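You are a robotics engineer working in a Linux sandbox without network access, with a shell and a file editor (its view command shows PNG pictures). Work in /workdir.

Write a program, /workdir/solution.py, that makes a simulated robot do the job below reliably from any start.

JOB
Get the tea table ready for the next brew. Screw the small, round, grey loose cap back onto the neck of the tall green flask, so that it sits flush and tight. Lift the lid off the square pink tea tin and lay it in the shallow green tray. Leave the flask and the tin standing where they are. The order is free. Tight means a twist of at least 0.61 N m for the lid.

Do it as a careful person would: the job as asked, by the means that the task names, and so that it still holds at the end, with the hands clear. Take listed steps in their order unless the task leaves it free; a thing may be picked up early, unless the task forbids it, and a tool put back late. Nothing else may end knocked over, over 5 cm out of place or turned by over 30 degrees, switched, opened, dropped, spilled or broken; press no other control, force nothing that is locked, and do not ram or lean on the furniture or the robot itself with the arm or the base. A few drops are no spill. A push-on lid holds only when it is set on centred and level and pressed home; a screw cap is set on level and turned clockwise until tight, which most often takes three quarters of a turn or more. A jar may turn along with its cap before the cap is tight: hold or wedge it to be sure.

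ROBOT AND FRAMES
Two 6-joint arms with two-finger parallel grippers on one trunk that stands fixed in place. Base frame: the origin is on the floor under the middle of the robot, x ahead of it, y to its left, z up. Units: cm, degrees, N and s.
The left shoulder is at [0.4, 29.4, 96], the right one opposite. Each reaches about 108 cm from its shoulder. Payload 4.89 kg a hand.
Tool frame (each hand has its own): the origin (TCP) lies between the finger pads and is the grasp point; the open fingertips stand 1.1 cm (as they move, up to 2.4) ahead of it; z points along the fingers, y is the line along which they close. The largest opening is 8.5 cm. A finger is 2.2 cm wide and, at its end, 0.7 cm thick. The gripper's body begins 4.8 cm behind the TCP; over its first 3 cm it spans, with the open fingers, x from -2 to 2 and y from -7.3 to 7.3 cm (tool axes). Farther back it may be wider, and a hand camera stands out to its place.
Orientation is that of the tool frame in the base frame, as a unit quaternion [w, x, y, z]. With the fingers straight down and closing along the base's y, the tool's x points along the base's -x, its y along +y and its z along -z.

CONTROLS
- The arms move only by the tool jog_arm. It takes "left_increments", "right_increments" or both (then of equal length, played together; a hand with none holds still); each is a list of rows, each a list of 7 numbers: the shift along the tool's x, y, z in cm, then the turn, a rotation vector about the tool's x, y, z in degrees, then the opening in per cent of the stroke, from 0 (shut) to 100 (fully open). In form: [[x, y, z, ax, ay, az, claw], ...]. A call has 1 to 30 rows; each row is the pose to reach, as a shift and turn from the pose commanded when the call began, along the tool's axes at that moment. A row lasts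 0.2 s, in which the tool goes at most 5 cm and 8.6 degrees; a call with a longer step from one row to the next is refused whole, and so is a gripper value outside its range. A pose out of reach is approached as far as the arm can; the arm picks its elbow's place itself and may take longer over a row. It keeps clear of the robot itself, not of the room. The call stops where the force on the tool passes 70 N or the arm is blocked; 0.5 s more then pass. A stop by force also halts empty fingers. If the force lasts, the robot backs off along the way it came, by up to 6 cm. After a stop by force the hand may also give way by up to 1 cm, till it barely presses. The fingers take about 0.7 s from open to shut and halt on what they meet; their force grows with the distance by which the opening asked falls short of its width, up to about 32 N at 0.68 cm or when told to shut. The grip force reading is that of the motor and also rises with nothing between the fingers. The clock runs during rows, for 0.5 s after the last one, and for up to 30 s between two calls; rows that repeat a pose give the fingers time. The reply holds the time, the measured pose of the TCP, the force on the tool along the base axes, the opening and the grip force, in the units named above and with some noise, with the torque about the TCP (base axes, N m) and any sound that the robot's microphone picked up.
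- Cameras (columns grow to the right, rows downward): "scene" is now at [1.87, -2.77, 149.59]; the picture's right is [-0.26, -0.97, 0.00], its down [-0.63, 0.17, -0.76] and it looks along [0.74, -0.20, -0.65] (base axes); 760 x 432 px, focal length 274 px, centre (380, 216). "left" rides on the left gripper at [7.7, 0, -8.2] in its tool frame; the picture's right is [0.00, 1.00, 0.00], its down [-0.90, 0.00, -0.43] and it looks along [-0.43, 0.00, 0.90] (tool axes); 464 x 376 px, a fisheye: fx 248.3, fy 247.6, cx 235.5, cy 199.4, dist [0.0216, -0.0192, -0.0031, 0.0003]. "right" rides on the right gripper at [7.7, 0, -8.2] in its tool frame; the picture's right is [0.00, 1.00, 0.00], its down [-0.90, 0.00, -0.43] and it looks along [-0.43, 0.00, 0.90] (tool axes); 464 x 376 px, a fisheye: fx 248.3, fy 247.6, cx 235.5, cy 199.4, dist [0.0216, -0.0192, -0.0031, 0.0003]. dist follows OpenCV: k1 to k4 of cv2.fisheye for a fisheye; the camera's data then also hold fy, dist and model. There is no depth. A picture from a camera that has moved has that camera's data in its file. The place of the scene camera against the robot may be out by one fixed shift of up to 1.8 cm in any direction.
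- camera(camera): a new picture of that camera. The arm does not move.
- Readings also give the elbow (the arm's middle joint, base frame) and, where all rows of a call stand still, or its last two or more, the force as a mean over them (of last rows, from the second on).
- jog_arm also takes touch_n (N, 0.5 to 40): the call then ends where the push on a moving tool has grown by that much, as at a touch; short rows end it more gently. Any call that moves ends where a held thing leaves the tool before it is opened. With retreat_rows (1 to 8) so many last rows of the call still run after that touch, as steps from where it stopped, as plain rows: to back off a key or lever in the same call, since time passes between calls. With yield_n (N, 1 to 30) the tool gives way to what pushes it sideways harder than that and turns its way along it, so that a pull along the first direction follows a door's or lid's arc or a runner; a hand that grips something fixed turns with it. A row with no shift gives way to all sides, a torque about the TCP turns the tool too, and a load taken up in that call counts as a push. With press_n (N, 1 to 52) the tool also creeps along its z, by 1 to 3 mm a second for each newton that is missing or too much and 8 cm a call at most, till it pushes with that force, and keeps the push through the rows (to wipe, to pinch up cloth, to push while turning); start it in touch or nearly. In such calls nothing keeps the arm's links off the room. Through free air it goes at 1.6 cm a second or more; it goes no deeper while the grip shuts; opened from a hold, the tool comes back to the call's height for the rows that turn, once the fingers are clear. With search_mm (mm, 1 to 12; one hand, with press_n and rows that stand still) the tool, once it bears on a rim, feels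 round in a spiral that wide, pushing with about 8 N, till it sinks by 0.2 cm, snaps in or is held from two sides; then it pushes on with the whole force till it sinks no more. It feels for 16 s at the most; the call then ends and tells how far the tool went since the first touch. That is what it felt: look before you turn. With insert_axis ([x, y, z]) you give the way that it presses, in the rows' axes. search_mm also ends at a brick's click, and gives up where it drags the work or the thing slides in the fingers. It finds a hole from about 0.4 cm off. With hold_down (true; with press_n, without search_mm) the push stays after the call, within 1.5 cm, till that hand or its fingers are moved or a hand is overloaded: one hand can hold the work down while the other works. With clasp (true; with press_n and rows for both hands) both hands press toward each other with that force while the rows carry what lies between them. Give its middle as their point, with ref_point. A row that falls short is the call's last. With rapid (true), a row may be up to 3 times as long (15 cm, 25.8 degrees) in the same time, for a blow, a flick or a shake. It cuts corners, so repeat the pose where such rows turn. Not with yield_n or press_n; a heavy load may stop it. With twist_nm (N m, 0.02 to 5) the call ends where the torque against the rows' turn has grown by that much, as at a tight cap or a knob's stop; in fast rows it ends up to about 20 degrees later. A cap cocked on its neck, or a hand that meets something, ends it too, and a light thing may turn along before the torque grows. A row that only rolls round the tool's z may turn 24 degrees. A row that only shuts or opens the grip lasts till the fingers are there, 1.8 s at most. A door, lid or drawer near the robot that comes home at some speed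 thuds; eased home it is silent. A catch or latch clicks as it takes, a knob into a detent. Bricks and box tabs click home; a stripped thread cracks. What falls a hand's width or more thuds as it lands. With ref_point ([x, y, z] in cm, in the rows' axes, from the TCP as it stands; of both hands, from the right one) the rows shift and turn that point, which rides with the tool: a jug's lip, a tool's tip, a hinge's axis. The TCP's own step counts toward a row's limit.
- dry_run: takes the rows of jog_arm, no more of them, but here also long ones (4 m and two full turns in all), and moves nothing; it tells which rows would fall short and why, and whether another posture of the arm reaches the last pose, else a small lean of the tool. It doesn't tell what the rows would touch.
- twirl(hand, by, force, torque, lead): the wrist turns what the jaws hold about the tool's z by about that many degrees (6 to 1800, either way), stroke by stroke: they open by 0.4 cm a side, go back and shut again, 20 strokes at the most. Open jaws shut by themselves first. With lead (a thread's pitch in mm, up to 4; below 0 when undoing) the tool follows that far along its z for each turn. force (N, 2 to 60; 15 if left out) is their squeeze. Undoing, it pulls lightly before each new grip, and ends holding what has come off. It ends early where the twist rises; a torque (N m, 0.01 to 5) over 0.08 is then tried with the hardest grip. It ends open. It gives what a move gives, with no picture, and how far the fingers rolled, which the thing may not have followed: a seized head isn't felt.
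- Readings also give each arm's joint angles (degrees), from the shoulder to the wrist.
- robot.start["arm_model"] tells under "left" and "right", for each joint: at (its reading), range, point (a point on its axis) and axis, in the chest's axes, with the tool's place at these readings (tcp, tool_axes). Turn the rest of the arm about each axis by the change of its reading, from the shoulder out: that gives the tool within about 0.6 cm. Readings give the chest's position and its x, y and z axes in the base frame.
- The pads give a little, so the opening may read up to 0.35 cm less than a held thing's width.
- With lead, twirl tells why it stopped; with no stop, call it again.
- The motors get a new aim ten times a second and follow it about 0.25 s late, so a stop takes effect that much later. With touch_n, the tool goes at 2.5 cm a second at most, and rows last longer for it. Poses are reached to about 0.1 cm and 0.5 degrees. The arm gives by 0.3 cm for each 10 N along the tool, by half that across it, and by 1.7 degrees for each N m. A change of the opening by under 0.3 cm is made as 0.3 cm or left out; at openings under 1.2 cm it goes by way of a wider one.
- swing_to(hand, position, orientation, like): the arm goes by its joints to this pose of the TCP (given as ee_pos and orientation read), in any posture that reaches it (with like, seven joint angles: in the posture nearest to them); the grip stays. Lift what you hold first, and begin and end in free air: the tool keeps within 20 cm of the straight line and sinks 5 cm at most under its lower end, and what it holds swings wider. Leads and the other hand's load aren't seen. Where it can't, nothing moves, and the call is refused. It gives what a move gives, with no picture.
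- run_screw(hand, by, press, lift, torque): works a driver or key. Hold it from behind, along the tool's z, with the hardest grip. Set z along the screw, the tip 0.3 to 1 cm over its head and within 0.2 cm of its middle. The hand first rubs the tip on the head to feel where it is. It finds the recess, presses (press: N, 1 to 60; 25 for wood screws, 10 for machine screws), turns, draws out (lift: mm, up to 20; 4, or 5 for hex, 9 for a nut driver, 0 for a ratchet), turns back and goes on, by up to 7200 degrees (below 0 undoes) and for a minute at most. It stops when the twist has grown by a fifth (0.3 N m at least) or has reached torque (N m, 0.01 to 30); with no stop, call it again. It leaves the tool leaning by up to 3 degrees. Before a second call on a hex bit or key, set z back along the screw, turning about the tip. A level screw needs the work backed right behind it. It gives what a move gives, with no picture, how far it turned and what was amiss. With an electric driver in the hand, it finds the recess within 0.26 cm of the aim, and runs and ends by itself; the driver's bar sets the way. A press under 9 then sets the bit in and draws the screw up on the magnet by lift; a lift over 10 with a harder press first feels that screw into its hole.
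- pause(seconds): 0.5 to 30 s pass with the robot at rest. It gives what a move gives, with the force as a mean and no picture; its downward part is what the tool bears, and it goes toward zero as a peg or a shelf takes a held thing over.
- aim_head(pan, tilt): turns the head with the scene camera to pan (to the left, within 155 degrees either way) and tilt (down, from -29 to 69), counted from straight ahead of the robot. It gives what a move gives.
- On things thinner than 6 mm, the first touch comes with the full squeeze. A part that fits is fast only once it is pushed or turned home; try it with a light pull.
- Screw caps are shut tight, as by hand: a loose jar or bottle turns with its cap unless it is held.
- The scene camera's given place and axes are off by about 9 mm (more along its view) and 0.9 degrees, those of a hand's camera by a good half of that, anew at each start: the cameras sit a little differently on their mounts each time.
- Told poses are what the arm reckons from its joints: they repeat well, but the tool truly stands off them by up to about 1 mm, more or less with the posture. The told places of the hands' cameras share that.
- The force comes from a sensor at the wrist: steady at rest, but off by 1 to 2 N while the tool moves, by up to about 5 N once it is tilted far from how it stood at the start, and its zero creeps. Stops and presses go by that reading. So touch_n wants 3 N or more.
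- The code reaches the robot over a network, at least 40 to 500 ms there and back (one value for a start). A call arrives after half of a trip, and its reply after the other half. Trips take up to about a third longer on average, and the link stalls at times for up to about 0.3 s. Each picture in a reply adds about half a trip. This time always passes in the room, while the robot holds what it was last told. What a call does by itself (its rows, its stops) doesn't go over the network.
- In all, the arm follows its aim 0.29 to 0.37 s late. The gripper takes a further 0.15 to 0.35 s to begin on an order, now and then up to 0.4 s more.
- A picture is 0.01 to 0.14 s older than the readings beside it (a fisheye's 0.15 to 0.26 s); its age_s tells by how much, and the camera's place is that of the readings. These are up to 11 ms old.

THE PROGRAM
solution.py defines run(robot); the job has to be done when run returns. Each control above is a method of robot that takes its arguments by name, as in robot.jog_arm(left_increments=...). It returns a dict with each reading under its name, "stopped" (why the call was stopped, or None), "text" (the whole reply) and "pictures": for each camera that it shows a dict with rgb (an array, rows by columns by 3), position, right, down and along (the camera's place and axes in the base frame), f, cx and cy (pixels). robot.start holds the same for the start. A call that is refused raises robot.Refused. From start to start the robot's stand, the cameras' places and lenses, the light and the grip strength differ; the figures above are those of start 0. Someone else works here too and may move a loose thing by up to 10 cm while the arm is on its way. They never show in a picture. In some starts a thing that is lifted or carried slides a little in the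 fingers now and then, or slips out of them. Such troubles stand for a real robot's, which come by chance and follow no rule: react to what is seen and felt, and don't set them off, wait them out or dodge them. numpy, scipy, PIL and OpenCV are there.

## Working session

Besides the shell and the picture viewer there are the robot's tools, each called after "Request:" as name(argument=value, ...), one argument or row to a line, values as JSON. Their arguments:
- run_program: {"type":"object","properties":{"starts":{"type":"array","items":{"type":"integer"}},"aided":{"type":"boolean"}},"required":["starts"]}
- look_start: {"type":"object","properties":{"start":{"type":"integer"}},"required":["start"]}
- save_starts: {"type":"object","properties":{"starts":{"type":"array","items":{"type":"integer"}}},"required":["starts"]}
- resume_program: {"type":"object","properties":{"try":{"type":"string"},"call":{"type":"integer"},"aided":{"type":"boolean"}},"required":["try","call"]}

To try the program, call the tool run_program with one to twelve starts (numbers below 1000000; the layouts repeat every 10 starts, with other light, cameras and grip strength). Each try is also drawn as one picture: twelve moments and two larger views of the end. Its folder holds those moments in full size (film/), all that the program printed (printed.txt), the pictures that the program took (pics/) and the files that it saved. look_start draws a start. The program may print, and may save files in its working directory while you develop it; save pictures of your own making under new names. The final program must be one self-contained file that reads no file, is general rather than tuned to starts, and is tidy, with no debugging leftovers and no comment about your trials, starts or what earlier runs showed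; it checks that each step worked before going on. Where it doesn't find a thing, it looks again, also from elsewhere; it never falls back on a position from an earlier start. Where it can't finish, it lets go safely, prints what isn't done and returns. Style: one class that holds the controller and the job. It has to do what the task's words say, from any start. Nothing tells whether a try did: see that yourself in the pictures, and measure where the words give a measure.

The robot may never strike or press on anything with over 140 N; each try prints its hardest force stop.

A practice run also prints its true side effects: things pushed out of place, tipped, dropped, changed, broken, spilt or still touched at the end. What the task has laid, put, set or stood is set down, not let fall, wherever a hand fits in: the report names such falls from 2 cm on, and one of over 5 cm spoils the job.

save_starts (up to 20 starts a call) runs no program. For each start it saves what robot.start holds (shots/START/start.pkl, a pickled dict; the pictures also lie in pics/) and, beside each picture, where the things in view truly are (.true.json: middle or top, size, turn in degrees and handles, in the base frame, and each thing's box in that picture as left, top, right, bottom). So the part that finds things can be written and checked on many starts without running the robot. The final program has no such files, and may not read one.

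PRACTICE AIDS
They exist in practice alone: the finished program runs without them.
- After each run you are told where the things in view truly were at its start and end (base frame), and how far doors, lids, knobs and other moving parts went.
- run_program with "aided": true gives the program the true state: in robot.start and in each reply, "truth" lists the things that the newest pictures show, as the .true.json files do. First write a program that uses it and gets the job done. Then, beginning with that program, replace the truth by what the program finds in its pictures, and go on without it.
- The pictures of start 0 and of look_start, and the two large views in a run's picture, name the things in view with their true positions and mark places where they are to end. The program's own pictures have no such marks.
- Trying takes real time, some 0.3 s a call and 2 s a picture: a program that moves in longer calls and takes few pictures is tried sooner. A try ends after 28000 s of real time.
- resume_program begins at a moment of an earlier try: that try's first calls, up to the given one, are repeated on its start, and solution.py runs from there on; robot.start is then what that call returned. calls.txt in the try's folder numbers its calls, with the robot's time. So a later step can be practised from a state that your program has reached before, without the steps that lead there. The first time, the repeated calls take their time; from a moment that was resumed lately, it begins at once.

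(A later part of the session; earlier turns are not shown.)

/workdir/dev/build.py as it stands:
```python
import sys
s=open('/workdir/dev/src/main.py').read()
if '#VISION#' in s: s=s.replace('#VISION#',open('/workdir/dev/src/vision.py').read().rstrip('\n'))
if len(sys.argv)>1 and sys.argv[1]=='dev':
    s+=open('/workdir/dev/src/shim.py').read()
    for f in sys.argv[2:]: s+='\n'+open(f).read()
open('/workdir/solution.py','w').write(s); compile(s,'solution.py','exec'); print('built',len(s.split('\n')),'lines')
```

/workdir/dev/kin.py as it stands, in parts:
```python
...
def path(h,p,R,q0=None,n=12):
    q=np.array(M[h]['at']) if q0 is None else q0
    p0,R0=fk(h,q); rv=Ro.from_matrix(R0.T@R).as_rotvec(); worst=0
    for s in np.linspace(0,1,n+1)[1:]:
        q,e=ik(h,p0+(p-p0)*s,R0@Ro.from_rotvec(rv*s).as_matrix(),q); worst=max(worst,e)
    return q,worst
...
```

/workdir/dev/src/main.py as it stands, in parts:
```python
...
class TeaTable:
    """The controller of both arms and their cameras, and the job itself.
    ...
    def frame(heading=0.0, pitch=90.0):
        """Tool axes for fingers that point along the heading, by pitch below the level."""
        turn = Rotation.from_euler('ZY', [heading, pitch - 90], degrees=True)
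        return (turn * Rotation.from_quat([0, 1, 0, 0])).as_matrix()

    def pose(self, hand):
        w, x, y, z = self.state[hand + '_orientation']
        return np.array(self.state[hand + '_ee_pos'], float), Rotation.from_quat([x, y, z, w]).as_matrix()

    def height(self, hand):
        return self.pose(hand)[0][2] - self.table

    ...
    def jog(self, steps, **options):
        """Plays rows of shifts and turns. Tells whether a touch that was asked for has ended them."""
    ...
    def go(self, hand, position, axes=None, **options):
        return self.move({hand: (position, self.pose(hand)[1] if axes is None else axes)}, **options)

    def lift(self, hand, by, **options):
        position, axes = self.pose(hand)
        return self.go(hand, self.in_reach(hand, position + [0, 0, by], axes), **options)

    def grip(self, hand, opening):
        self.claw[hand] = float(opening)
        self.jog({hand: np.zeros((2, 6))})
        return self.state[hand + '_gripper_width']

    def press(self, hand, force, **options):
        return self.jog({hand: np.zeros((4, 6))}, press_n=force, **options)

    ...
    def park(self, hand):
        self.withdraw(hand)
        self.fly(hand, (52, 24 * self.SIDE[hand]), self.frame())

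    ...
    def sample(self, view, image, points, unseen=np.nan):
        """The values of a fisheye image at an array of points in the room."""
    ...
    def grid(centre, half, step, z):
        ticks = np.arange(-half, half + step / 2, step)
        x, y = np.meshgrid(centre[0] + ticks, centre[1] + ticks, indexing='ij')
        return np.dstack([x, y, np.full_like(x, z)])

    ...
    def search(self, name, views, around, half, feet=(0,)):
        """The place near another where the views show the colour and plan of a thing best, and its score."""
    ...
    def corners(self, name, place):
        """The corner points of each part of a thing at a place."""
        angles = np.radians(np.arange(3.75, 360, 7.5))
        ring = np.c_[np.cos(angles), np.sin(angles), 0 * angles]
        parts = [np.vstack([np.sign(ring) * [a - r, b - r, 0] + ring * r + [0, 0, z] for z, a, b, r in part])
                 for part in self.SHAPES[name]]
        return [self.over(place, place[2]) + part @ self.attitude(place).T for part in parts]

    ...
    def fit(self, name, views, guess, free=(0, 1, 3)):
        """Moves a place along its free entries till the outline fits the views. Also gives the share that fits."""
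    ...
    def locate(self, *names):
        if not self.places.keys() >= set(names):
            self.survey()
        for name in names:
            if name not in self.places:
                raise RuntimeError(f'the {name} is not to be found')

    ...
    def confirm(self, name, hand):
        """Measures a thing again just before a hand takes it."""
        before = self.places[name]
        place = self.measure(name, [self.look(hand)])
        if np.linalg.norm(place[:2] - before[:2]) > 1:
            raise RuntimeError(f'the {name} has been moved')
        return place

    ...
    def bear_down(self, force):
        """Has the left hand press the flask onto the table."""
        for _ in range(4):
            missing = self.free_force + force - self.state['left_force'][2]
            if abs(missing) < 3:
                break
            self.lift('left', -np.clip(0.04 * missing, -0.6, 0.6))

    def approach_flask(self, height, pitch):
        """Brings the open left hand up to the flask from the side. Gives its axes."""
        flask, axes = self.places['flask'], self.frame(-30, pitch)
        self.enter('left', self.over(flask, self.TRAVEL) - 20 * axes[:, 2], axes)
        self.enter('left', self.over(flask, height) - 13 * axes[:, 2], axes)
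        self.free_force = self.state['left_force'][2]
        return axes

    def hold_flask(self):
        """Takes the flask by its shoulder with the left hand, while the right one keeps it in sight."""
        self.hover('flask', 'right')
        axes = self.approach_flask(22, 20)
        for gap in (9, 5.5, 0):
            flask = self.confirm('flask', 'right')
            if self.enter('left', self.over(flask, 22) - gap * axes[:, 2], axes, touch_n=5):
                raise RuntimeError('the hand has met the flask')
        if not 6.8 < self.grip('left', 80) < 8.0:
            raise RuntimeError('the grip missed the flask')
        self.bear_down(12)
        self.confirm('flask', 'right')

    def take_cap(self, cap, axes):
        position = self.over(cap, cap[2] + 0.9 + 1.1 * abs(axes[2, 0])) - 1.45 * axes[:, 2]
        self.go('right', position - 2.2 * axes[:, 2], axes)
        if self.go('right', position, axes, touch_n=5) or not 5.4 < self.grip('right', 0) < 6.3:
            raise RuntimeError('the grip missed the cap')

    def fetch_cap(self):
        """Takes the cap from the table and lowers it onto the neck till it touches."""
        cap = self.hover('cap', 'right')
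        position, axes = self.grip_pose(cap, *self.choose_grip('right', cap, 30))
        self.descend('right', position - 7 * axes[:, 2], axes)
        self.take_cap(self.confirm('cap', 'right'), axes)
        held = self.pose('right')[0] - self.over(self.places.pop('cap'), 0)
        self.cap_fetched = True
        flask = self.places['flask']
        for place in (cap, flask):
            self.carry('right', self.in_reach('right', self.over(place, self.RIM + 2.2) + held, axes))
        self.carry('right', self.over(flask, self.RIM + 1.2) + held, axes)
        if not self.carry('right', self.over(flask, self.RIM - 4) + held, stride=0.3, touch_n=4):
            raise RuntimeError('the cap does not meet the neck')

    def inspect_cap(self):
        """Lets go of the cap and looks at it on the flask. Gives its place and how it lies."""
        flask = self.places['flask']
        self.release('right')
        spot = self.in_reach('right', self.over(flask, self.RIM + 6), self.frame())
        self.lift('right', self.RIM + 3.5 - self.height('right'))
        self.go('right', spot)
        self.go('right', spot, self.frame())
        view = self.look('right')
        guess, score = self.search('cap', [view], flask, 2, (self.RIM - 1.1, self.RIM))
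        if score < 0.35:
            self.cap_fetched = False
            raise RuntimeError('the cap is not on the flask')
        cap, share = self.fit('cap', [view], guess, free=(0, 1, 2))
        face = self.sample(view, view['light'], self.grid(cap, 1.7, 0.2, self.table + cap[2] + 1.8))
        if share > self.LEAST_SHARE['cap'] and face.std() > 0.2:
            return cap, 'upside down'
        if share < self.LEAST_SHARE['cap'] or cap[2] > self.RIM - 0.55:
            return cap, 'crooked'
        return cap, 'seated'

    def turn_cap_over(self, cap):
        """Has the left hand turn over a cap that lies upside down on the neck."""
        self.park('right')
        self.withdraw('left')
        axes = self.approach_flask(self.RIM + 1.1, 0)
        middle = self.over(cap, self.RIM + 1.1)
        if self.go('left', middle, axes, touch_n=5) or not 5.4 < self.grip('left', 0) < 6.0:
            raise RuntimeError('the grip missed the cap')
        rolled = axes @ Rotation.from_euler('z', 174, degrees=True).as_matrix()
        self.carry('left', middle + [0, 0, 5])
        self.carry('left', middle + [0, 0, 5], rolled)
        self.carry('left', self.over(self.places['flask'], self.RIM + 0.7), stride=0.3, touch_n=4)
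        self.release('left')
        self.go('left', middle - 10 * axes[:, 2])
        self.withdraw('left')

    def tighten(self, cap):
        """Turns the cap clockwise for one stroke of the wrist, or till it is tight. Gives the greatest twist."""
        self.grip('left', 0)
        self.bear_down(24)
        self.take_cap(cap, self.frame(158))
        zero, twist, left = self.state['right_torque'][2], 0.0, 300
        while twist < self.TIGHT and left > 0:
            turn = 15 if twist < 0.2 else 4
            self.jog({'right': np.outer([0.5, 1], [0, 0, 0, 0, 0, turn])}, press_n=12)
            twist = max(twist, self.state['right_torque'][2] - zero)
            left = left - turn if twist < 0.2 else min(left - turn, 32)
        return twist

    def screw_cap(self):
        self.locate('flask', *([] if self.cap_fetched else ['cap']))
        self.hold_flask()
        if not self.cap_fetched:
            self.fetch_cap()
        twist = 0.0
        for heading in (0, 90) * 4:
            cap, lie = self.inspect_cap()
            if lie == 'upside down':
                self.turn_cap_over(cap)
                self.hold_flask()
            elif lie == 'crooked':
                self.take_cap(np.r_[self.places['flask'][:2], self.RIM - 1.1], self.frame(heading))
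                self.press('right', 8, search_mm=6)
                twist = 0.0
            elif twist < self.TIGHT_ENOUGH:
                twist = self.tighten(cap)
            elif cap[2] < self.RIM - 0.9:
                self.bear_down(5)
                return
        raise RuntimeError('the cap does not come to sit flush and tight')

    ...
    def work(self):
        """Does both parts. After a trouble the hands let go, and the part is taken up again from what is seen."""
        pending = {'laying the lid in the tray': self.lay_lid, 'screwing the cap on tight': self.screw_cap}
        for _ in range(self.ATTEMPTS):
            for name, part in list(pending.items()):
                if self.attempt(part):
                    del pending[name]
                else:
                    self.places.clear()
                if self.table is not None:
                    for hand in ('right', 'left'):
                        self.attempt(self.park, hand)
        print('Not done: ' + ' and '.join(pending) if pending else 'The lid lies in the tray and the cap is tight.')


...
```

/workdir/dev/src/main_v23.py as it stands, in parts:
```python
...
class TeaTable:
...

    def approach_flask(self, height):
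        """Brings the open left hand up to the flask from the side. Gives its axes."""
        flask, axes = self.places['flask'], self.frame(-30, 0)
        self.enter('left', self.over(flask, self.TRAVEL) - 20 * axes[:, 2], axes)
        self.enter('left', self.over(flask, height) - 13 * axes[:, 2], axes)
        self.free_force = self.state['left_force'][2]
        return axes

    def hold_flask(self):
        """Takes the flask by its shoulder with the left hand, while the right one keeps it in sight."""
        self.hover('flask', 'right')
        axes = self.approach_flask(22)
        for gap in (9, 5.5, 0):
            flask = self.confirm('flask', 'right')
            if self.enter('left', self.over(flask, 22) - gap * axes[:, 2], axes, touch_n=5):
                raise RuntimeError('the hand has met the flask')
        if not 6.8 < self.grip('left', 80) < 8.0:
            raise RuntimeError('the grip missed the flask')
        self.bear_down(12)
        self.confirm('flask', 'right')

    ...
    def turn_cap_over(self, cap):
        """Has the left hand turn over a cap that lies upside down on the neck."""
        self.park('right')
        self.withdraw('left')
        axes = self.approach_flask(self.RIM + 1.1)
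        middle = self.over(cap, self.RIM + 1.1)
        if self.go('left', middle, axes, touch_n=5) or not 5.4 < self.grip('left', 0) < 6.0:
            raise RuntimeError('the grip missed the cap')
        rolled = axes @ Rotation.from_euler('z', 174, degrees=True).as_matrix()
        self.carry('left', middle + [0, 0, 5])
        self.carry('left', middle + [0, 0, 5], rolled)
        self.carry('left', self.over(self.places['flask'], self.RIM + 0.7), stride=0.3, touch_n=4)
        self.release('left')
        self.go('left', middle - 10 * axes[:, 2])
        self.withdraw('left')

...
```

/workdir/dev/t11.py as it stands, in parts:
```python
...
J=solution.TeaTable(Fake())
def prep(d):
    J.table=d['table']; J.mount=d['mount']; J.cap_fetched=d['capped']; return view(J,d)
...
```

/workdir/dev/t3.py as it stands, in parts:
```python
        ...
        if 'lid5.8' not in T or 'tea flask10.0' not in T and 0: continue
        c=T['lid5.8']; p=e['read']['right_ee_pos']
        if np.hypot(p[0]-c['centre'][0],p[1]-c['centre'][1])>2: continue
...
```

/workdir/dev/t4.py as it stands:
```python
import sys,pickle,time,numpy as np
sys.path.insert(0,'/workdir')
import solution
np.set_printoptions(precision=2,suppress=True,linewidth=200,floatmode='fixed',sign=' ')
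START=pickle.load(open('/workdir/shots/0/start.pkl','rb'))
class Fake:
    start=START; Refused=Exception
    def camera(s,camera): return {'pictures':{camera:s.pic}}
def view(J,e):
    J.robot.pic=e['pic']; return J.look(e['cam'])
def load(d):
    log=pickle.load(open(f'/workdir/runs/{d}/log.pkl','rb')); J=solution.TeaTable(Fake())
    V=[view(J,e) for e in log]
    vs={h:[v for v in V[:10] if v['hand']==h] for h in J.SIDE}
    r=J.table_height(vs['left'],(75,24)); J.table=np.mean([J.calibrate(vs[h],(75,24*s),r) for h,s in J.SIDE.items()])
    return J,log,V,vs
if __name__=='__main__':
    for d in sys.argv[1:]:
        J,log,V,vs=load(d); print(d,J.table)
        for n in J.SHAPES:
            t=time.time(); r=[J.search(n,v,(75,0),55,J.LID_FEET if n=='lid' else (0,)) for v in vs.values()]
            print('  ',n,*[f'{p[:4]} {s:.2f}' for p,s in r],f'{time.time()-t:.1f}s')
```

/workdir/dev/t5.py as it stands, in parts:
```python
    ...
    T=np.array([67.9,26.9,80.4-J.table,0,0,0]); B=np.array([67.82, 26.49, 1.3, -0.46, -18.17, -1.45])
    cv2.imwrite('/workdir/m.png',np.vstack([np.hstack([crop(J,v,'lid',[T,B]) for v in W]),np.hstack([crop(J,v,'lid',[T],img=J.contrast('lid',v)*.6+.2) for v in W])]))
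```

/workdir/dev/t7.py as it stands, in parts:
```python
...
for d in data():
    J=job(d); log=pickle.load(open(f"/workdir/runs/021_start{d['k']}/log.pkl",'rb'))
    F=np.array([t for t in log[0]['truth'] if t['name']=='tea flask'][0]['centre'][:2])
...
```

```bash
cd /workdir; cat > dev/t13.py <<'E'
from t5 import *
import glob,os
ims=[]
for p in sorted(glob.glob('/workdir/runs/0[12]*')):
    if not os.path.exists(p+'/log.pkl'): continue
    for e in pickle.load(open(p+'/log.pkl','rb')):
        c=[t for t in e.get('truth') or [] if t['name']=='lid' and t['size'][0]<6]
        if c and e['cam']=='right' and c[0]['centre'][2]>105.6 and 'right_ee_pos' in e['read'] and e['read']['right_ee_pos'][2]<112.5 and np.linalg.norm(np.array(e['read']['right_ee_pos'][:2])-c[0]['centre'][:2])<4:
            im=e['pic']['rgb'][130:330,135:335,::-1].copy()
            cv2.putText(im,f"{os.path.basename(p)} {e['n']}",(2,12),0,.4,(0,0,255)); cv2.putText(im,f"z{c[0]['centre'][2]} t{c[0].get('tilt',0)}",(2,26),0,.4,(0,0,255)); ims.append(im)
print(len(ims)); ims=ims[:24]
while len(ims)%8: ims.append(ims[0]*0)
cv2.imwrite('/workdir/m.png',np.vstack([np.hstack(ims[i:i+8]) for i in range(0,len(ims),8)]))
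E
cd dev; python t13.py; grep -hE "(grip|bear_down)<tighten|<tighten.* L " ../runs/016_*/trace.txt ../runs/019_*/trace.txt ../runs/022_*/trace.txt | grep " L " | sed -E 's/.* L //; s/ T\[[^]]*\]//' | cut -c1-80 | head -30
```

```text
53
[74.82, -9.91, 102.67] F[-0.9, 3.6, 7.5] w7.0 g32.1 j0.5
[74.8, -9.9, 102.67] F[-0.3, 2.8, 19.5] w7.0 g31.9 j0.5
[74.8, -9.9, 102.67] F[0.0, 2.7, 23.6] w7.0 g31.7 j0.5
[74.72, -14.8, 102.72] F[-2.3, 4.9, 11.8] w6.95 g29.6 j0.4
[74.71, -14.8, 102.72] F[-1.1, 3.9, 19.0] w6.95 g28.5 j0.4
[74.7, -14.8, 102.72] F[-2.6, 5.3, 22.8] w6.95 g28.8 j0.4
[69.77, -9.88, 102.82] F[-1.8, 3.8, 14.4] w6.81 g33.4 j0.3
[69.75, -9.89, 102.82] F[-3.0, 2.7, 23.9] w6.81 g32.9 j0.3
[74.83, -9.9, 102.95] F[-4.0, 3.1, 9.6] w6.71 g39.7 j0.0
[74.82, -9.89, 102.95] F[-3.3, 2.6, 19.3] w6.71 g39.2 j0.0
[74.75, -14.77, 102.87] F[-4.8, 2.4, 11.0] w6.75 g33.2 j0.2
[74.73, -14.77, 102.87] F[-3.3, 1.9, 18.6] w6.75 g31.8 j0.2
[74.73, -14.76, 102.87] F[-3.1, 2.0, 20.8] w6.75 g31.7 j0.2
[74.68, -15.31, 102.88] F[-4.9, -5.8, 9.7] w7.0 g30.5 j-0.4
[74.65, -15.26, 102.87] F[-4.7, -7.1, 17.0] w7.0 g29.8 j-0.3
[74.63, -15.26, 102.9] F[-3.9, -6.0, 20.9] w7.0 g30.6 j-0.3
[69.82, -9.86, 102.78] F[-2.0, 3.9, 8.2] w6.97 g33.8 j-0.6
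[69.8, -9.85, 102.78] F[-1.2, 3.1, 18.0] w6.97 g34.4 j-0.6
[74.84, -9.81, 103.0] F[-3.9, 2.2, 9.5] w6.76 g33.6 j-0.4
[74.82, -9.81, 103.0] F[-3.2, 1.9, 19.3] w6.76 g32.9 j-0.3
[69.66, -9.98, 102.44] F[-5.5, -1.3, 14.3] w7.33 g27.6 j0.1
[69.63, -9.98, 102.44] F[-4.5, -1.8, 22.6] w7.33 g27.4 j0.1
[74.97, -10.09, 102.81] F[-2.3, -0.5, 11.5] w6.93 g32.4 j0.5
[74.95, -10.07, 102.81] F[-2.3, 0.2, 19.1] w6.93 g31.0 j0.6
[74.93, -10.07, 102.81] F[-1.3, -0.8, 23.2] w6.93 g31.1 j0.5
[69.87, -10.04, 102.13] F[0.4, -2.2, 7.2] w7.63 g27.0 j0.1
[69.85, -10.03, 102.13] F[1.4, -2.7, 17.7] w7.63 g26.7 j0.1
[69.84, -10.02, 102.13] F[2.5, -3.0, 25.4] w7.63 g26.6 j0.1
[75.02, -10.03, 102.45] F[-1.5, 0.5, 6.5] w7.29 g28.0 j-0.2
[75.02, -10.03, 102.45] F[-2.1, 0.9, 17.5] w7.29 g27.6 j-0.2
```

View /workdir/m.png

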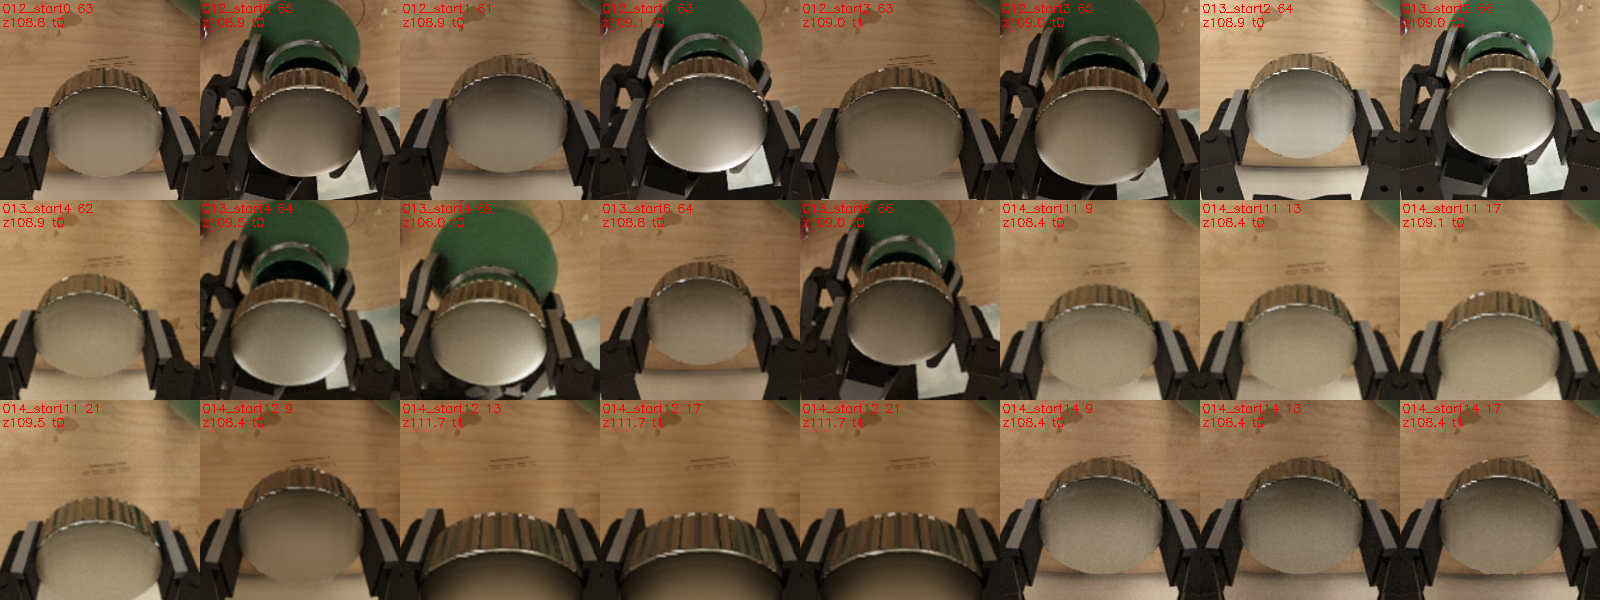

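```bash
cd /workdir/dev; sed -i "s/and 'right_ee_pos' in e\['read'\] and/and 'right_ee_pos' in e['read'] and e['read']['right_gripper_width']>8 and/; s/<112.5/<113.5/" t13.py; python t13.py
```

```text
51
```

View /workdir/m.png

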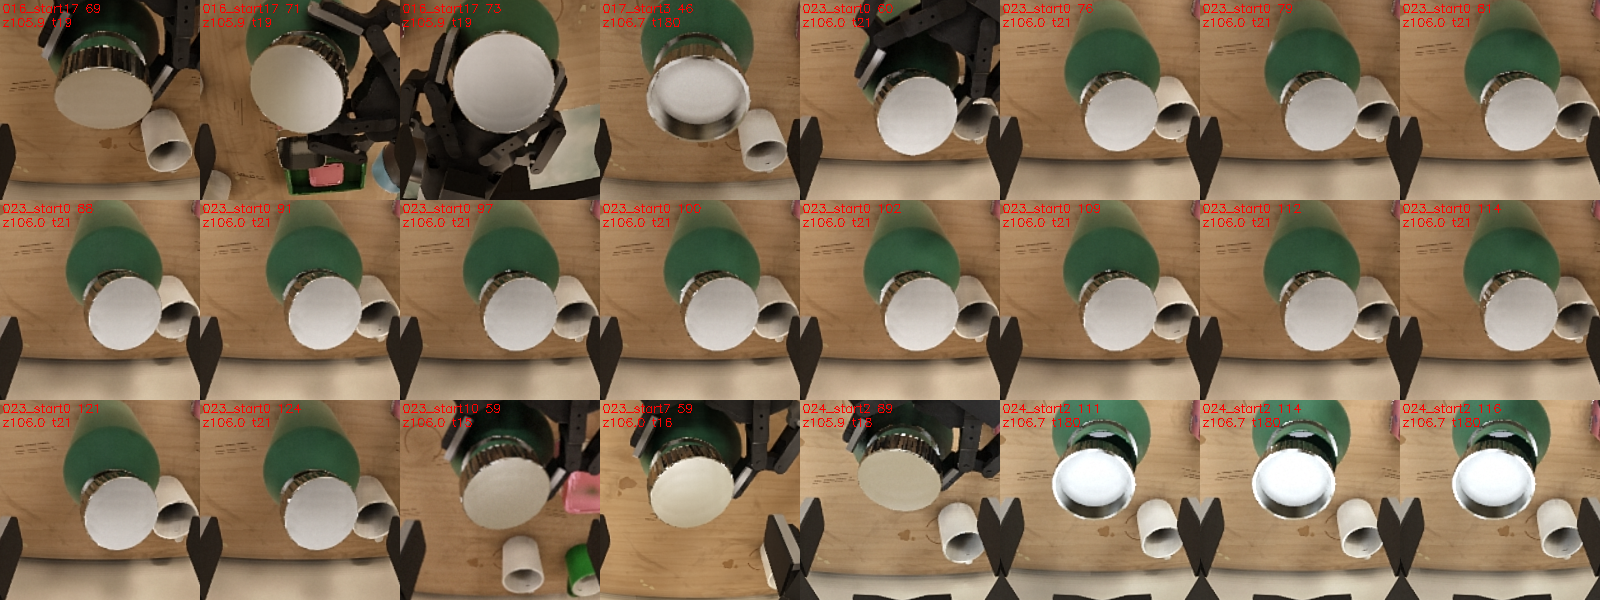

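```bash
cd /workdir/dev; python build.py >/dev/null; cat > t14.py <<'E'
from t4 import *
import glob,os
from multiprocessing import Pool
def one(d):
    log=pickle.load(open(f'/workdir/runs/{d}/log.pkl','rb')); J=None; out=[]
    for e in log:
        T={(t['name'],t['size'][0]):t for t in e.get('truth') or []}
        c=T.get(('lid',5.8)); f=T.get(('tea flask',10.0))
        if c and f and e['cam']=='right' and c['centre'][2]>105 and 'right_ee_pos' in e['read'] and e['read']['right_gripper_width']>8 and e['read']['right_ee_pos'][2]<112.5 and np.linalg.norm(np.array(e['read']['right_ee_pos'][:2])-c['centre'][:2])<4:
            if J is None:
                try: J=load(d)[0]
                except Exception: return []
            out.append(dict(run=d,n=e['n'],table=J.table,mount=dict(J.mount),pic=e['pic'],cam=e['cam'],flask=f['centre'],cap=c['centre'],tilt=c.get('tilt',0)))
    return out
if __name__=='__main__':
    ds=[os.path.basename(p) for r in sys.argv[2:] for p in sorted(glob.glob(f'/workdir/runs/{r}_*')) if os.path.exists(p+'/log.pkl')]
    with Pool(2) as p: D=sum(p.map(one,ds),[])
    pickle.dump(D,open(sys.argv[1],'wb')); print(len(D))
E
OMP_NUM_THREADS=1 python t14.py caps.pkl 016 017 018 019 023 024
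cat > t15.py <<'E'
from t4 import *
D=sum([pickle.load(open(f,'rb')) for f in sys.argv[1:]],[]); J=solution.TeaTable(Fake())
for d in D:
    J.table=d['table']; J.mount=d['mount']; v=view(J,d)
    g,score=J.search('cap',[v],np.array(d['flask']),2,(J.RIM-1.1,J.RIM)); row=''
    for free in ((0,1,2),(0,1,2,4,5)):
        c,share=J.fit('cap',[v],g,free)
        top=J.corners('cap',c)[0]; mid=top.mean(0); pts=mid+np.linspace(0.1,0.85,8)[:,None,None]*(top-mid)
        face=J.sample(v,v['light'],pts)
        row+=f" | {c[:2]-d['cap'][:2]} z{c[2]:.2f} t{np.hypot(*c[4:]):4.1f} sh{share:.2f} sd{face.std():.2f}"
    print(f"{d['run']:12s}{d['n']:4d} z{d['cap'][2]} t{d['tilt']:3.0f} s{score:.2f}{row}")
E
python t15.py caps.pkl | sort -k4,4 -k5,5 | awk '{ if ($0 ~ /t  0/) {n++; if (n%4==0) print} else print}'
```

```text
multiprocessing.pool.RemoteTraceback: 
"""
Traceback (most recent call last):
  File "/workdir/dev/t14.py", line 7, in one
    T={(t['name'],t['size'][0]):t for t in e.get('truth') or []}
                  ~^^^^^^^^
KeyError: 'size'
"""

The above exception was the direct cause of the following exception:

Traceback (most recent call last):
  File "/workdir/dev/t14.py", line 17, in <module>
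    with Pool(2) as p: D=sum(p.map(one,ds),[])
                             ~~~~~^^^^^^^^
KeyError: 'size'
Traceback (most recent call last):
  File "/workdir/dev/t15.py", line 2, in <module>
    D=sum([pickle.load(open(f,'rb')) for f in sys.argv[1:]],[]); J=solution.TeaTable(Fake())
                       ~~~~^^^^^^^^
FileNotFoundError: [Errno 2] No such file or directory: 'caps.pkl'
```

```bash
cd /workdir/dev; sed -i "s/t\['size'\]\[0\]):t/t.get('size',[0])[0]):t/" t14.py; OMP_NUM_THREADS=1 python t14.py caps.pkl 016 017 018 019 023 024; python t15.py caps.pkl | awk '{ if ($0 ~ /t  0 s/) {n++; if (n%5==0) print} else print}'
```

```text
88
016_start12  110 z105.3 t  0 s0.94 | [-0.13 -0.01] z24.52 t 0.0 sh0.90 sd0.19 | [-0.08 -0.07] z24.58 t 3.6 sh0.92 sd0.19
016_start16  113 z105.3 t  0 s0.90 | [-0.21  0.15] z24.44 t 0.0 sh1.00 sd0.02 | [-0.21  0.15] z24.44 t 0.0 sh1.00 sd0.02
016_start17   69 z105.9 t 19 s0.62 | [-1.20 -0.01] z25.58 t 0.0 sh0.67 sd0.54 | [-0.39 -0.01] z24.97 t18.2 sh0.95 sd0.02
016_start17   71 z105.9 t 19 s0.83 | [-0.07  0.21] z24.11 t 0.0 sh0.49 sd0.12 | [-0.53 -0.12] z25.04 t19.3 sh0.97 sd0.12
016_start17   73 z105.9 t 19 s0.81 | [ 0.41 -0.34] z25.79 t 0.0 sh0.81 sd0.10 | [-0.37 -0.20] z25.13 t19.4 sh0.97 sd0.10
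016_start17  118 z105.3 t  0 s0.55 | [-0.01 -0.22] z24.45 t 0.0 sh0.70 sd0.14 | [-0.20 -0.19] z24.21 t 2.6 sh0.70 sd0.14
016_start18  109 z105.3 t  0 s0.90 | [ 0.13 -0.07] z24.47 t 0.0 sh0.95 sd0.18 | [ 0.18 -0.04] z24.44 t 3.0 sh0.94 sd0.18
016_start19  109 z105.3 t  0 s0.93 | [-0.18  0.12] z24.49 t 0.0 sh0.96 sd0.02 | [-0.19  0.11] z24.51 t 0.4 sh0.96 sd0.02
016_start20   73 z105.6 t  0 s0.39 | [ 0.07 -0.19] z24.88 t 0.0 sh0.89 sd0.13 | [ 0.10 -0.20] z24.93 t 0.5 sh0.90 sd0.13
016_start21   71 z105.5 t  0 s0.91 | [-0.18  0.04] z24.71 t 0.0 sh0.99 sd0.18 | [-0.15  0.07] z24.68 t 1.7 sh0.99 sd0.18
016_start22   69 z105.5 t  0 s0.85 | [-0.01  0.14] z24.65 t 0.0 sh0.99 sd0.03 | [-0.03  0.14] z24.68 t 0.4 sh0.99 sd0.03
016_start22  115 z105.3 t  0 s0.61 | [ 0.10  0.09] z24.31 t 0.0 sh0.75 sd0.13 | [-0.50  0.24] z23.62 t 8.9 sh0.74 sd0.14
016_start4   115 z105.3 t  0 s0.94 | [-0.06 -0.31] z24.57 t 0.0 sh0.89 sd0.13 | [-0.02 -0.33] z24.59 t 3.1 sh0.86 sd0.13
016_start5   112 z105.3 t  0 s0.91 | [ 0.01 -0.07] z24.50 t 0.0 sh0.99 sd0.01 | [ 0.02 -0.07] z24.49 t 0.3 sh0.99 sd0.01
017_start3    46 z106.7 t180 s0.75 | [-0.17  0.14] z26.02 t 0.0 sh0.89 sd0.42 | [-0.16  0.12] z26.00 t 0.6 sh0.89 sd0.42
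019_start5    80 z105.5 t  0 s0.84 | [ 0.04 -0.02] z24.73 t 0.0 sh0.95 sd0.02 | [ 0.01 -0.02] z24.77 t 0.5 sh0.93 sd0.02
023_start0    60 z106.0 t 21 s0.77 | [-1.58 -0.31] z26.73 t 0.0 sh0.60 sd0.23 | [ 0.18 -0.07] z24.98 t21.4 sh0.97 sd0.08
023_start1   180 z105.3 t  0 s0.92 | [ 0.01  0.00] z24.45 t 0.0 sh0.95 sd0.02 | [ 0.02  0.02] z24.45 t 1.1 sh0.94 sd0.02
023_start10   59 z106.0 t 15 s0.78 | [ 0.75  0.15] z23.93 t 0.0 sh0.53 sd0.06 | [-0.17 -0.08] z25.19 t14.6 sh0.95 sd0.06
023_start10   68 z105.6 t  1 s0.88 | [-0.13  0.20] z24.88 t 0.0 sh0.97 sd0.02 | [-0.09  0.20] z24.83 t 0.7 sh0.95 sd0.02
023_start7    59 z106.0 t 16 s0.85 | [ 0.93 -0.02] z23.64 t 0.0 sh0.68 sd0.07 | [-0.22 -0.06] z25.12 t15.8 sh0.95 sd0.06
024_start0   118 z105.3 t  0 s0.85 | [ 0.06  0.18] z24.34 t 0.0 sh0.97 sd0.02 | [-0.01  0.19] z24.42 t 1.4 sh0.97 sd0.02
024_start11  119 z105.3 t  0 s0.85 | [-0.02  0.00] z24.66 t 0.0 sh1.00 sd0.02 | [-0.01  0.02] z24.64 t 1.0 sh1.00 sd0.02
024_start2    89 z105.9 t 18 s0.73 | [-1.07  0.16] z25.92 t 0.0 sh0.77 sd0.48 | [-0.98  0.19] z25.82 t 2.9 sh0.76 sd0.48
```

```bash
cd /workdir/dev; cat > t15.py <<'E'
from t4 import *
D=sum([pickle.load(open(f,'rb')) for f in sys.argv[1:]],[]); J=solution.TeaTable(Fake()); R=[]
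for d in D:
    J.table=d['table']; J.mount=d['mount']; v=view(J,d)
    g,score=J.search('cap',[v],np.array(d['flask']),2,(J.RIM-1.1,J.RIM))
    c,share=J.fit('cap',[v],g,(0,1,2))
    L=[J.fit('cap',[v],np.r_[d['flask'][:2],J.RIM-.7,0,t],(0,1,2,4,5)) for t in ((18,0),(-18,0),(0,18),(0,-18))]
    b,sb=max(L,key=lambda x:x[1])
    face=J.sample(v,v['light'],J.grid(c,1.7,.2,J.table+c[2]+1.8))
    line=f"{d['run']:12s}{d['n']:4d} z{d['cap'][2]} t{d['tilt']:3.0f} s{score:.2f} | {c[:2]-d['cap'][:2]} z{c[2]:.2f} sh{share:.2f} sd{face.std():.2f} | t{np.hypot(*b[4:]):4.1f} gain {sb-share:.2f}"
    if d['tilt']>3 or d['cap'][2]>105.7 or sb-share>.05 or share<.8: print(line)
    else: R.append((score,share,c[2],face.std(),sb-share))
print(len(R),np.min(R,0),np.max(R,0))
E
python t15.py caps.pkl
```

```text
016_start12  112 z105.3 t  0 s0.56 | [-0.02 -0.01] z24.59 sh0.63 sd0.13 | t 3.4 gain 0.11
016_start16  117 z105.3 t  0 s0.18 | [-4.06 -2.56] z25.29 sh0.29 sd0.11 | t 4.6 gain 0.33
016_start17   69 z105.9 t 19 s0.62 | [-1.20 -0.01] z25.58 sh0.67 sd0.58 | t18.2 gain 0.26
016_start17   71 z105.9 t 19 s0.83 | [-0.07  0.21] z24.11 sh0.49 sd0.12 | t19.3 gain 0.48
016_start17   73 z105.9 t 19 s0.81 | [ 0.41 -0.34] z25.79 sh0.81 sd0.10 | t20.3 gain 0.16
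016_start17  118 z105.3 t  0 s0.55 | [-0.01 -0.22] z24.45 sh0.70 sd0.13 | t 2.9 gain 0.00
016_start18  111 z105.3 t  0 s0.64 | [ 0.21 -0.12] z24.52 sh0.73 sd0.13 | t 8.9 gain 0.00
016_start19   73 z105.6 t  0 s0.62 | [ 0.03 -0.05] z24.95 sh0.77 sd0.14 | t 6.5 gain 0.09
016_start19  113 z105.3 t  0 s0.31 | [-0.08 -0.07] z24.31 sh0.41 sd0.12 | t 8.0 gain 0.08
016_start20  113 z105.3 t  0 s0.08 | [-8.85 -3.72] z20.68 sh0.18 sd0.03 | t10.2 gain 0.47
016_start21  111 z105.3 t  0 s0.60 | [ 0.01 -0.08] z24.53 sh0.56 sd0.13 | t48.2 gain 0.12
016_start22  115 z105.3 t  0 s0.61 | [ 0.10  0.09] z24.31 sh0.75 sd0.13 | t 8.9 gain -0.01
016_start4   117 z105.3 t  0 s0.46 | [ 0.25 -0.24] z24.68 sh0.59 sd0.11 | t10.5 gain 0.16
016_start5   116 z105.3 t  0 s0.61 | [ 0.18 -0.17] z24.61 sh0.75 sd0.12 | t 6.3 gain 0.07
017_start3    46 z106.7 t180 s0.75 | [-0.17  0.14] z26.02 sh0.89 sd0.48 | t 0.6 gain -0.00
023_start0    60 z106.0 t 21 s0.77 | [-1.58 -0.31] z26.73 sh0.60 sd0.20 | t21.4 gain 0.37
023_start10   59 z106.0 t 15 s0.78 | [ 0.75  0.15] z23.93 sh0.53 sd0.06 | t14.6 gain 0.42
023_start7    59 z106.0 t 16 s0.85 | [ 0.93 -0.02] z23.64 sh0.68 sd0.07 | t65.6 gain 0.28
024_start2    89 z105.9 t 18 s0.73 | [-1.07  0.16] z25.92 sh0.77 sd0.45 | t16.4 gain 0.22
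69 [ 0.30  0.82 24.23  0.00 -0.03] [  0.96   1.00  25.06   0.19   0.03]
```

```bash
cd /workdir/dev; cat > t16.py <<'E'
from t5 import *
D=sum([pickle.load(open(f,'rb')) for f in sys.argv[1:]],[]); J=solution.TeaTable(Fake()); R=[]; ims=[]
for d in D:
    J.table=d['table']; J.mount=d['mount']; v=view(J,d)
    if v['right'][1]<.95: continue
    g,score=J.search('cap',[v],np.array(d['flask']),2,(J.RIM-1.1,J.RIM))
    c,share=J.fit('cap',[v],g,(0,1,2))
    face=J.sample(v,v['light'],J.grid(d['flask'],1.2,.2,J.table+J.RIM+.6))
    R.append((score,share,np.median(face),d['tilt'])); ims.append((score,d['run'],v['rgb'][130:330,135:335,::-1].copy()))
R=np.array(R); S=R[R[:,3]<3]; print(len(S),np.percentile(S,[0,5,20,50,100],axis=0)); print(R[R[:,3]>3])
ims.sort(key=lambda x:x[0]); cv2.imwrite('/workdir/m.png',np.hstack([i[2] for i in ims[:6]])); print([(round(i[0],2),i[1]) for i in ims[:6]])
R=[]
for d in pickle.load(open('flasks.pkl','rb')):
    J.table=d['table']; J.mount=d['mount']; v=view(J,d)
    if d['capped'] or np.linalg.norm(np.array(v['position'][:2])-d['true'][:2]+[7.7,0])>2: continue
    R.append((J.search('cap',[v],np.array(d['true']),2,(J.RIM-1.1,J.RIM))[1],np.median(J.sample(v,v['light'],J.grid(d['true'],1.2,.2,J.table+J.RIM+.6)))))
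print('open',len(R),np.percentile(R,[0,50,95,100],axis=0))
E
python t16.py caps.pkl
```

```text
42 [[ 0.81  0.92  5.16  0.00]
 [ 0.84  0.95  5.24  0.00]
 [ 0.86  0.96  5.31  0.00]
 [ 0.88  0.97  5.37  0.00]
 [ 0.94  1.00  5.56  1.00]]
[[   0.62    0.67    4.88   19.00]
 [   0.75    0.89    5.24  180.00]
 [   0.77    0.60    5.30   21.00]
 [   0.78    0.53    5.10   15.00]
 [   0.85    0.68    5.31   16.00]
 [   0.73    0.77    5.14   18.00]]
[(np.float64(0.62), '016_start17'), (np.float64(0.73), '024_start2'), (np.float64(0.75), '017_start3'), (np.float64(0.77), '023_start0'), (np.float64(0.78), '023_start10'), (np.float64(0.81), '019_start9')]
open 129 [[ 0.05  1.92]
 [ 0.11  2.22]
 [ 0.31  3.35]
 [ 0.38  3.48]]
```

View /workdir/m.png

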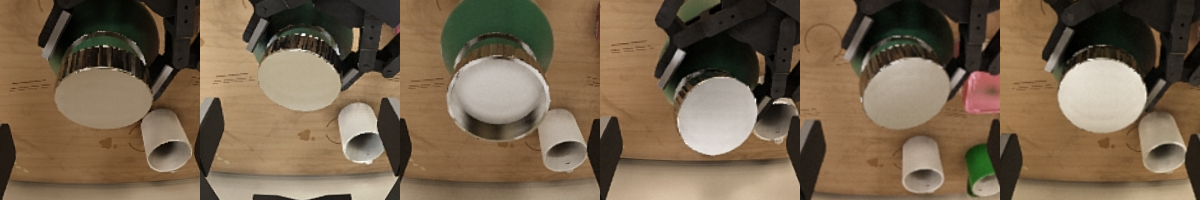

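```bash
cd /workdir/dev; cat > t17.py <<'E'
from t11 import *
import itertools
R=[]
for run,g in itertools.groupby(D,key=lambda d:d['run']):
    if run[:3] not in ('016','019','022'): continue
    g=[d for d in g if 'hold_flask' in d['stack'] and not d['capped']]
    if len(g)<2: continue
    row=[]
    for d in (g[-2],g[-1]):
        v=prep(d); p,s=J.fit('flask',[v],np.r_[d['true'][:2],0,0,0,0]); row+=[*(p[:2]-g[-1]['true'][:2]),s]
    print(run,g[-2]['n'],g[-1]['n'],np.array(row),np.array(g[-1]['true'][:2])-g[-2]['true'][:2]); R.append(row)
R=np.array(R); print(R.mean(0),R.std(0))
E
python t17.py
```

```text
016_start12 50 54 [-0.06  0.13  0.92  0.07 -0.02  0.58] [ 0.00 -0.10]
016_start16 50 54 [-0.10  0.08  0.82 -0.02  0.07  0.67] [ 0.00  0.00]
016_start17 50 54 [-0.10 -0.09  0.88  0.04 -0.10  0.60] [ 0.00  0.00]
016_start18 50 54 [ 0.15 -0.02  0.86  0.29 -0.04  0.62] [ 0.00  0.00]
016_start19 50 54 [-0.12  0.07  0.85  0.04  0.04  0.68] [ 0.00  0.00]
016_start20 50 54 [ 0.01 -0.09  0.87  0.14 -0.08  0.56] [ 0.00  0.00]
016_start21 50 54 [ 0.03  0.06  0.84  0.18  0.09  0.56] [ 0.00  0.00]
016_start22 50 54 [-0.06  0.12  0.93 -0.12  0.22  0.60] [ 0.10  0.00]
016_start4 50 54 [-0.09 -0.02  0.92  0.07 -0.09  0.54] [ 0.00 -0.10]
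016_start5 50 54 [ 0.13 -0.13  0.83  0.30 -0.12  0.60] [ 0.00  0.00]
019_start4 60 64 [-0.08 -0.10  0.92 -0.12 -0.07  0.54] [ 0.00  0.00]
019_start5 60 64 [ 0.09 -0.05  0.90  0.10 -0.12  0.58] [ 0.00  0.00]
019_start9 60 64 [-0.08  0.04  0.92 -0.10  0.10  0.62] [ 0.10  0.00]
[-0.02  0.00  0.88  0.07 -0.01  0.60] [ 0.09  0.09  0.04  0.13  0.10  0.04]
```

```bash
cd /workdir/dev; python - <<'E'
p='/workdir/dev/src/main.py'; s=open(p).read()
def rep(a,b):
    global s
    assert s.count(a)==1,(s.count(a),a); s=s.replace(a,b)
rep("def approach_flask(self, height, pitch):","def approach_flask(self, height):")
rep("self.frame(-30, pitch)","self.frame(-30, 0)")
rep("self.approach_flask(22, 20)","self.approach_flask(22)")
rep("self.approach_flask(self.RIM + 1.1, 0)","self.approach_flask(self.RIM + 1.1)")
rep("""        self.bear_down(12)
        self.confirm('flask', 'right')
""","""        self.bear_down(12)
""")
rep('''        """Takes the cap from the table and lowers it onto the neck till it touches."""''','''        """Takes the cap from the table, lowers it onto the neck and feels round till it sinks."""''')
rep("""            raise RuntimeError('the cap does not meet the neck')
""","""            raise RuntimeError('the cap does not meet the neck')
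        if self.height('right') - held[2] > self.RIM - 0.6:
            self.press('right', 8, search_mm=6)
""")
rep("""        if score < 0.35:
""","""        if score < 0.48:
""")
rep("""        face = self.sample(view, view['light'], self.grid(cap, 1.7, 0.2, self.table + cap[2] + 1.8))
        if share > self.LEAST_SHARE['cap'] and face.std() > 0.2:
            return cap, 'upside down'
        if share < self.LEAST_SHARE['cap'] or cap[2] > self.RIM - 0.55:
            return cap, 'crooked'
        return cap, 'seated'
""","""        leaning = max(self.fit('cap', [view], np.r_[flask[:2], self.RIM - 0.7, 0, tilt], free=(0, 1, 2, 4, 5))[1]
                      for tilt in ((18, 0), (-18, 0), (0, 18), (0, -18)))
        if share < max(leaning - 0.08, 0.6):
            return cap, 'crooked'
        if cap[2] < self.RIM - 0.55:
            return cap, 'seated'
        face = self.sample(view, view['light'], self.grid(cap, 1.7, 0.2, self.table + cap[2] + 1.8))
        return cap, 'upside down' if face.std() > 0.2 else 'crooked'
""")
rep('''        """Turns the cap clockwise for one stroke of the wrist, or till it is tight. Gives the greatest twist."""
''','''        """Turns the cap clockwise for one stroke of the wrist, or till the twist has risen.

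        Tells whether the cap has stood the twist from the outset, as only a tight one does after a fresh grip.
        """
''')
rep("""        zero, twist, left = self.state['right_torque'][2], 0.0, 300
        while twist < self.TIGHT and left > 0:
            turn = 15 if twist < 0.2 else 4
            self.jog({'right': np.outer([0.5, 1], [0, 0, 0, 0, 0, turn])}, press_n=12)
            twist = max(twist, self.state['right_torque'][2] - zero)
            left = left - turn if twist < 0.2 else min(left - turn, 32)
        return twist
""","""        zero, twist, turned, end = self.state['right_torque'][2], 0.0, 0, 300
        while twist < self.TIGHT and turned < end:
            turn = 15 if twist < 0.3 and turned >= 12 else 4
            self.jog({'right': np.outer([0.5, 1], [0, 0, 0, 0, 0, turn])}, press_n=12)
            twist = max(twist, self.state['right_torque'][2] - zero)
            turned += turn
            if twist >= 0.3:
                end = min(end, turned + 24)
        return twist >= self.TIGHT_ENOUGH and turned <= 36
""")
rep("""        twist = 0.0
        for heading in (0, 90) * 4:
""","""        tight = False
        for heading in (0, 90) * 5:
""")
rep("""                twist = 0.0
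            elif twist < self.TIGHT_ENOUGH:
                twist = self.tighten(cap)
""","""                tight = False
            elif not tight:
                tight = self.tighten(cap)
""")
rep("pending = {'laying the lid in the tray': self.lay_lid, 'screwing the cap on tight': self.screw_cap}","pending = {'screwing the cap on tight': self.screw_cap, 'laying the lid in the tray': self.lay_lid}")
open(p,'w').write(s)
E
cat > x8.py <<'E'
def experiment(s):
    # cap placed with deliberate offsets, then search
    np.set_printoptions(suppress=True,precision=2)
    s.locate('flask','cap'); s.hold_flask(); true=s.places['flask'].copy()
    s.fetch_cap(); print('first',s.inspect_cap()[1])
    rng=np.random.default_rng(int(s.robot.start['left_ee_pos'][0]*100))
    for r in (0.2,0.3,0.4,0.55):
        a=rng.uniform(0,6.283); off=r*np.array([np.cos(a),np.sin(a)])
        cap,lie=s.inspect_cap()
        s.take_cap(cap if lie=='seated' else np.r_[true[:2],s.RIM-1.1],s.frame())
        p=s.pose('right')[0]; s.lift('right',2.2,stride=1); s.go('right',np.r_[true[:2]+off,p[2]+2.2])
        s.go('right',np.r_[true[:2]+off,p[2]-2],stride=.3,touch_n=4); h=s.pose('right')[0][2]-p[2]
        t=s.state['time_s']; s.press('right',8,search_mm=6)
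        print(r,off,'touch',round(h,2),'after',s.pose('right')[0]-np.r_[true[:2],p[2]],round(s.state['time_s']-t),'s',str(s.state['stopped'])[:150],'->',s.inspect_cap()[1])
    for _ in range(4):
        cap,lie=s.inspect_cap()
        if lie!='seated': break
        if s.tighten(cap): break
    print(s.inspect_cap())
    s.bear_down(5); s.park('right'); s.park('left')
E
python build.py dev x8.py
```

```text
built 829 lines
```

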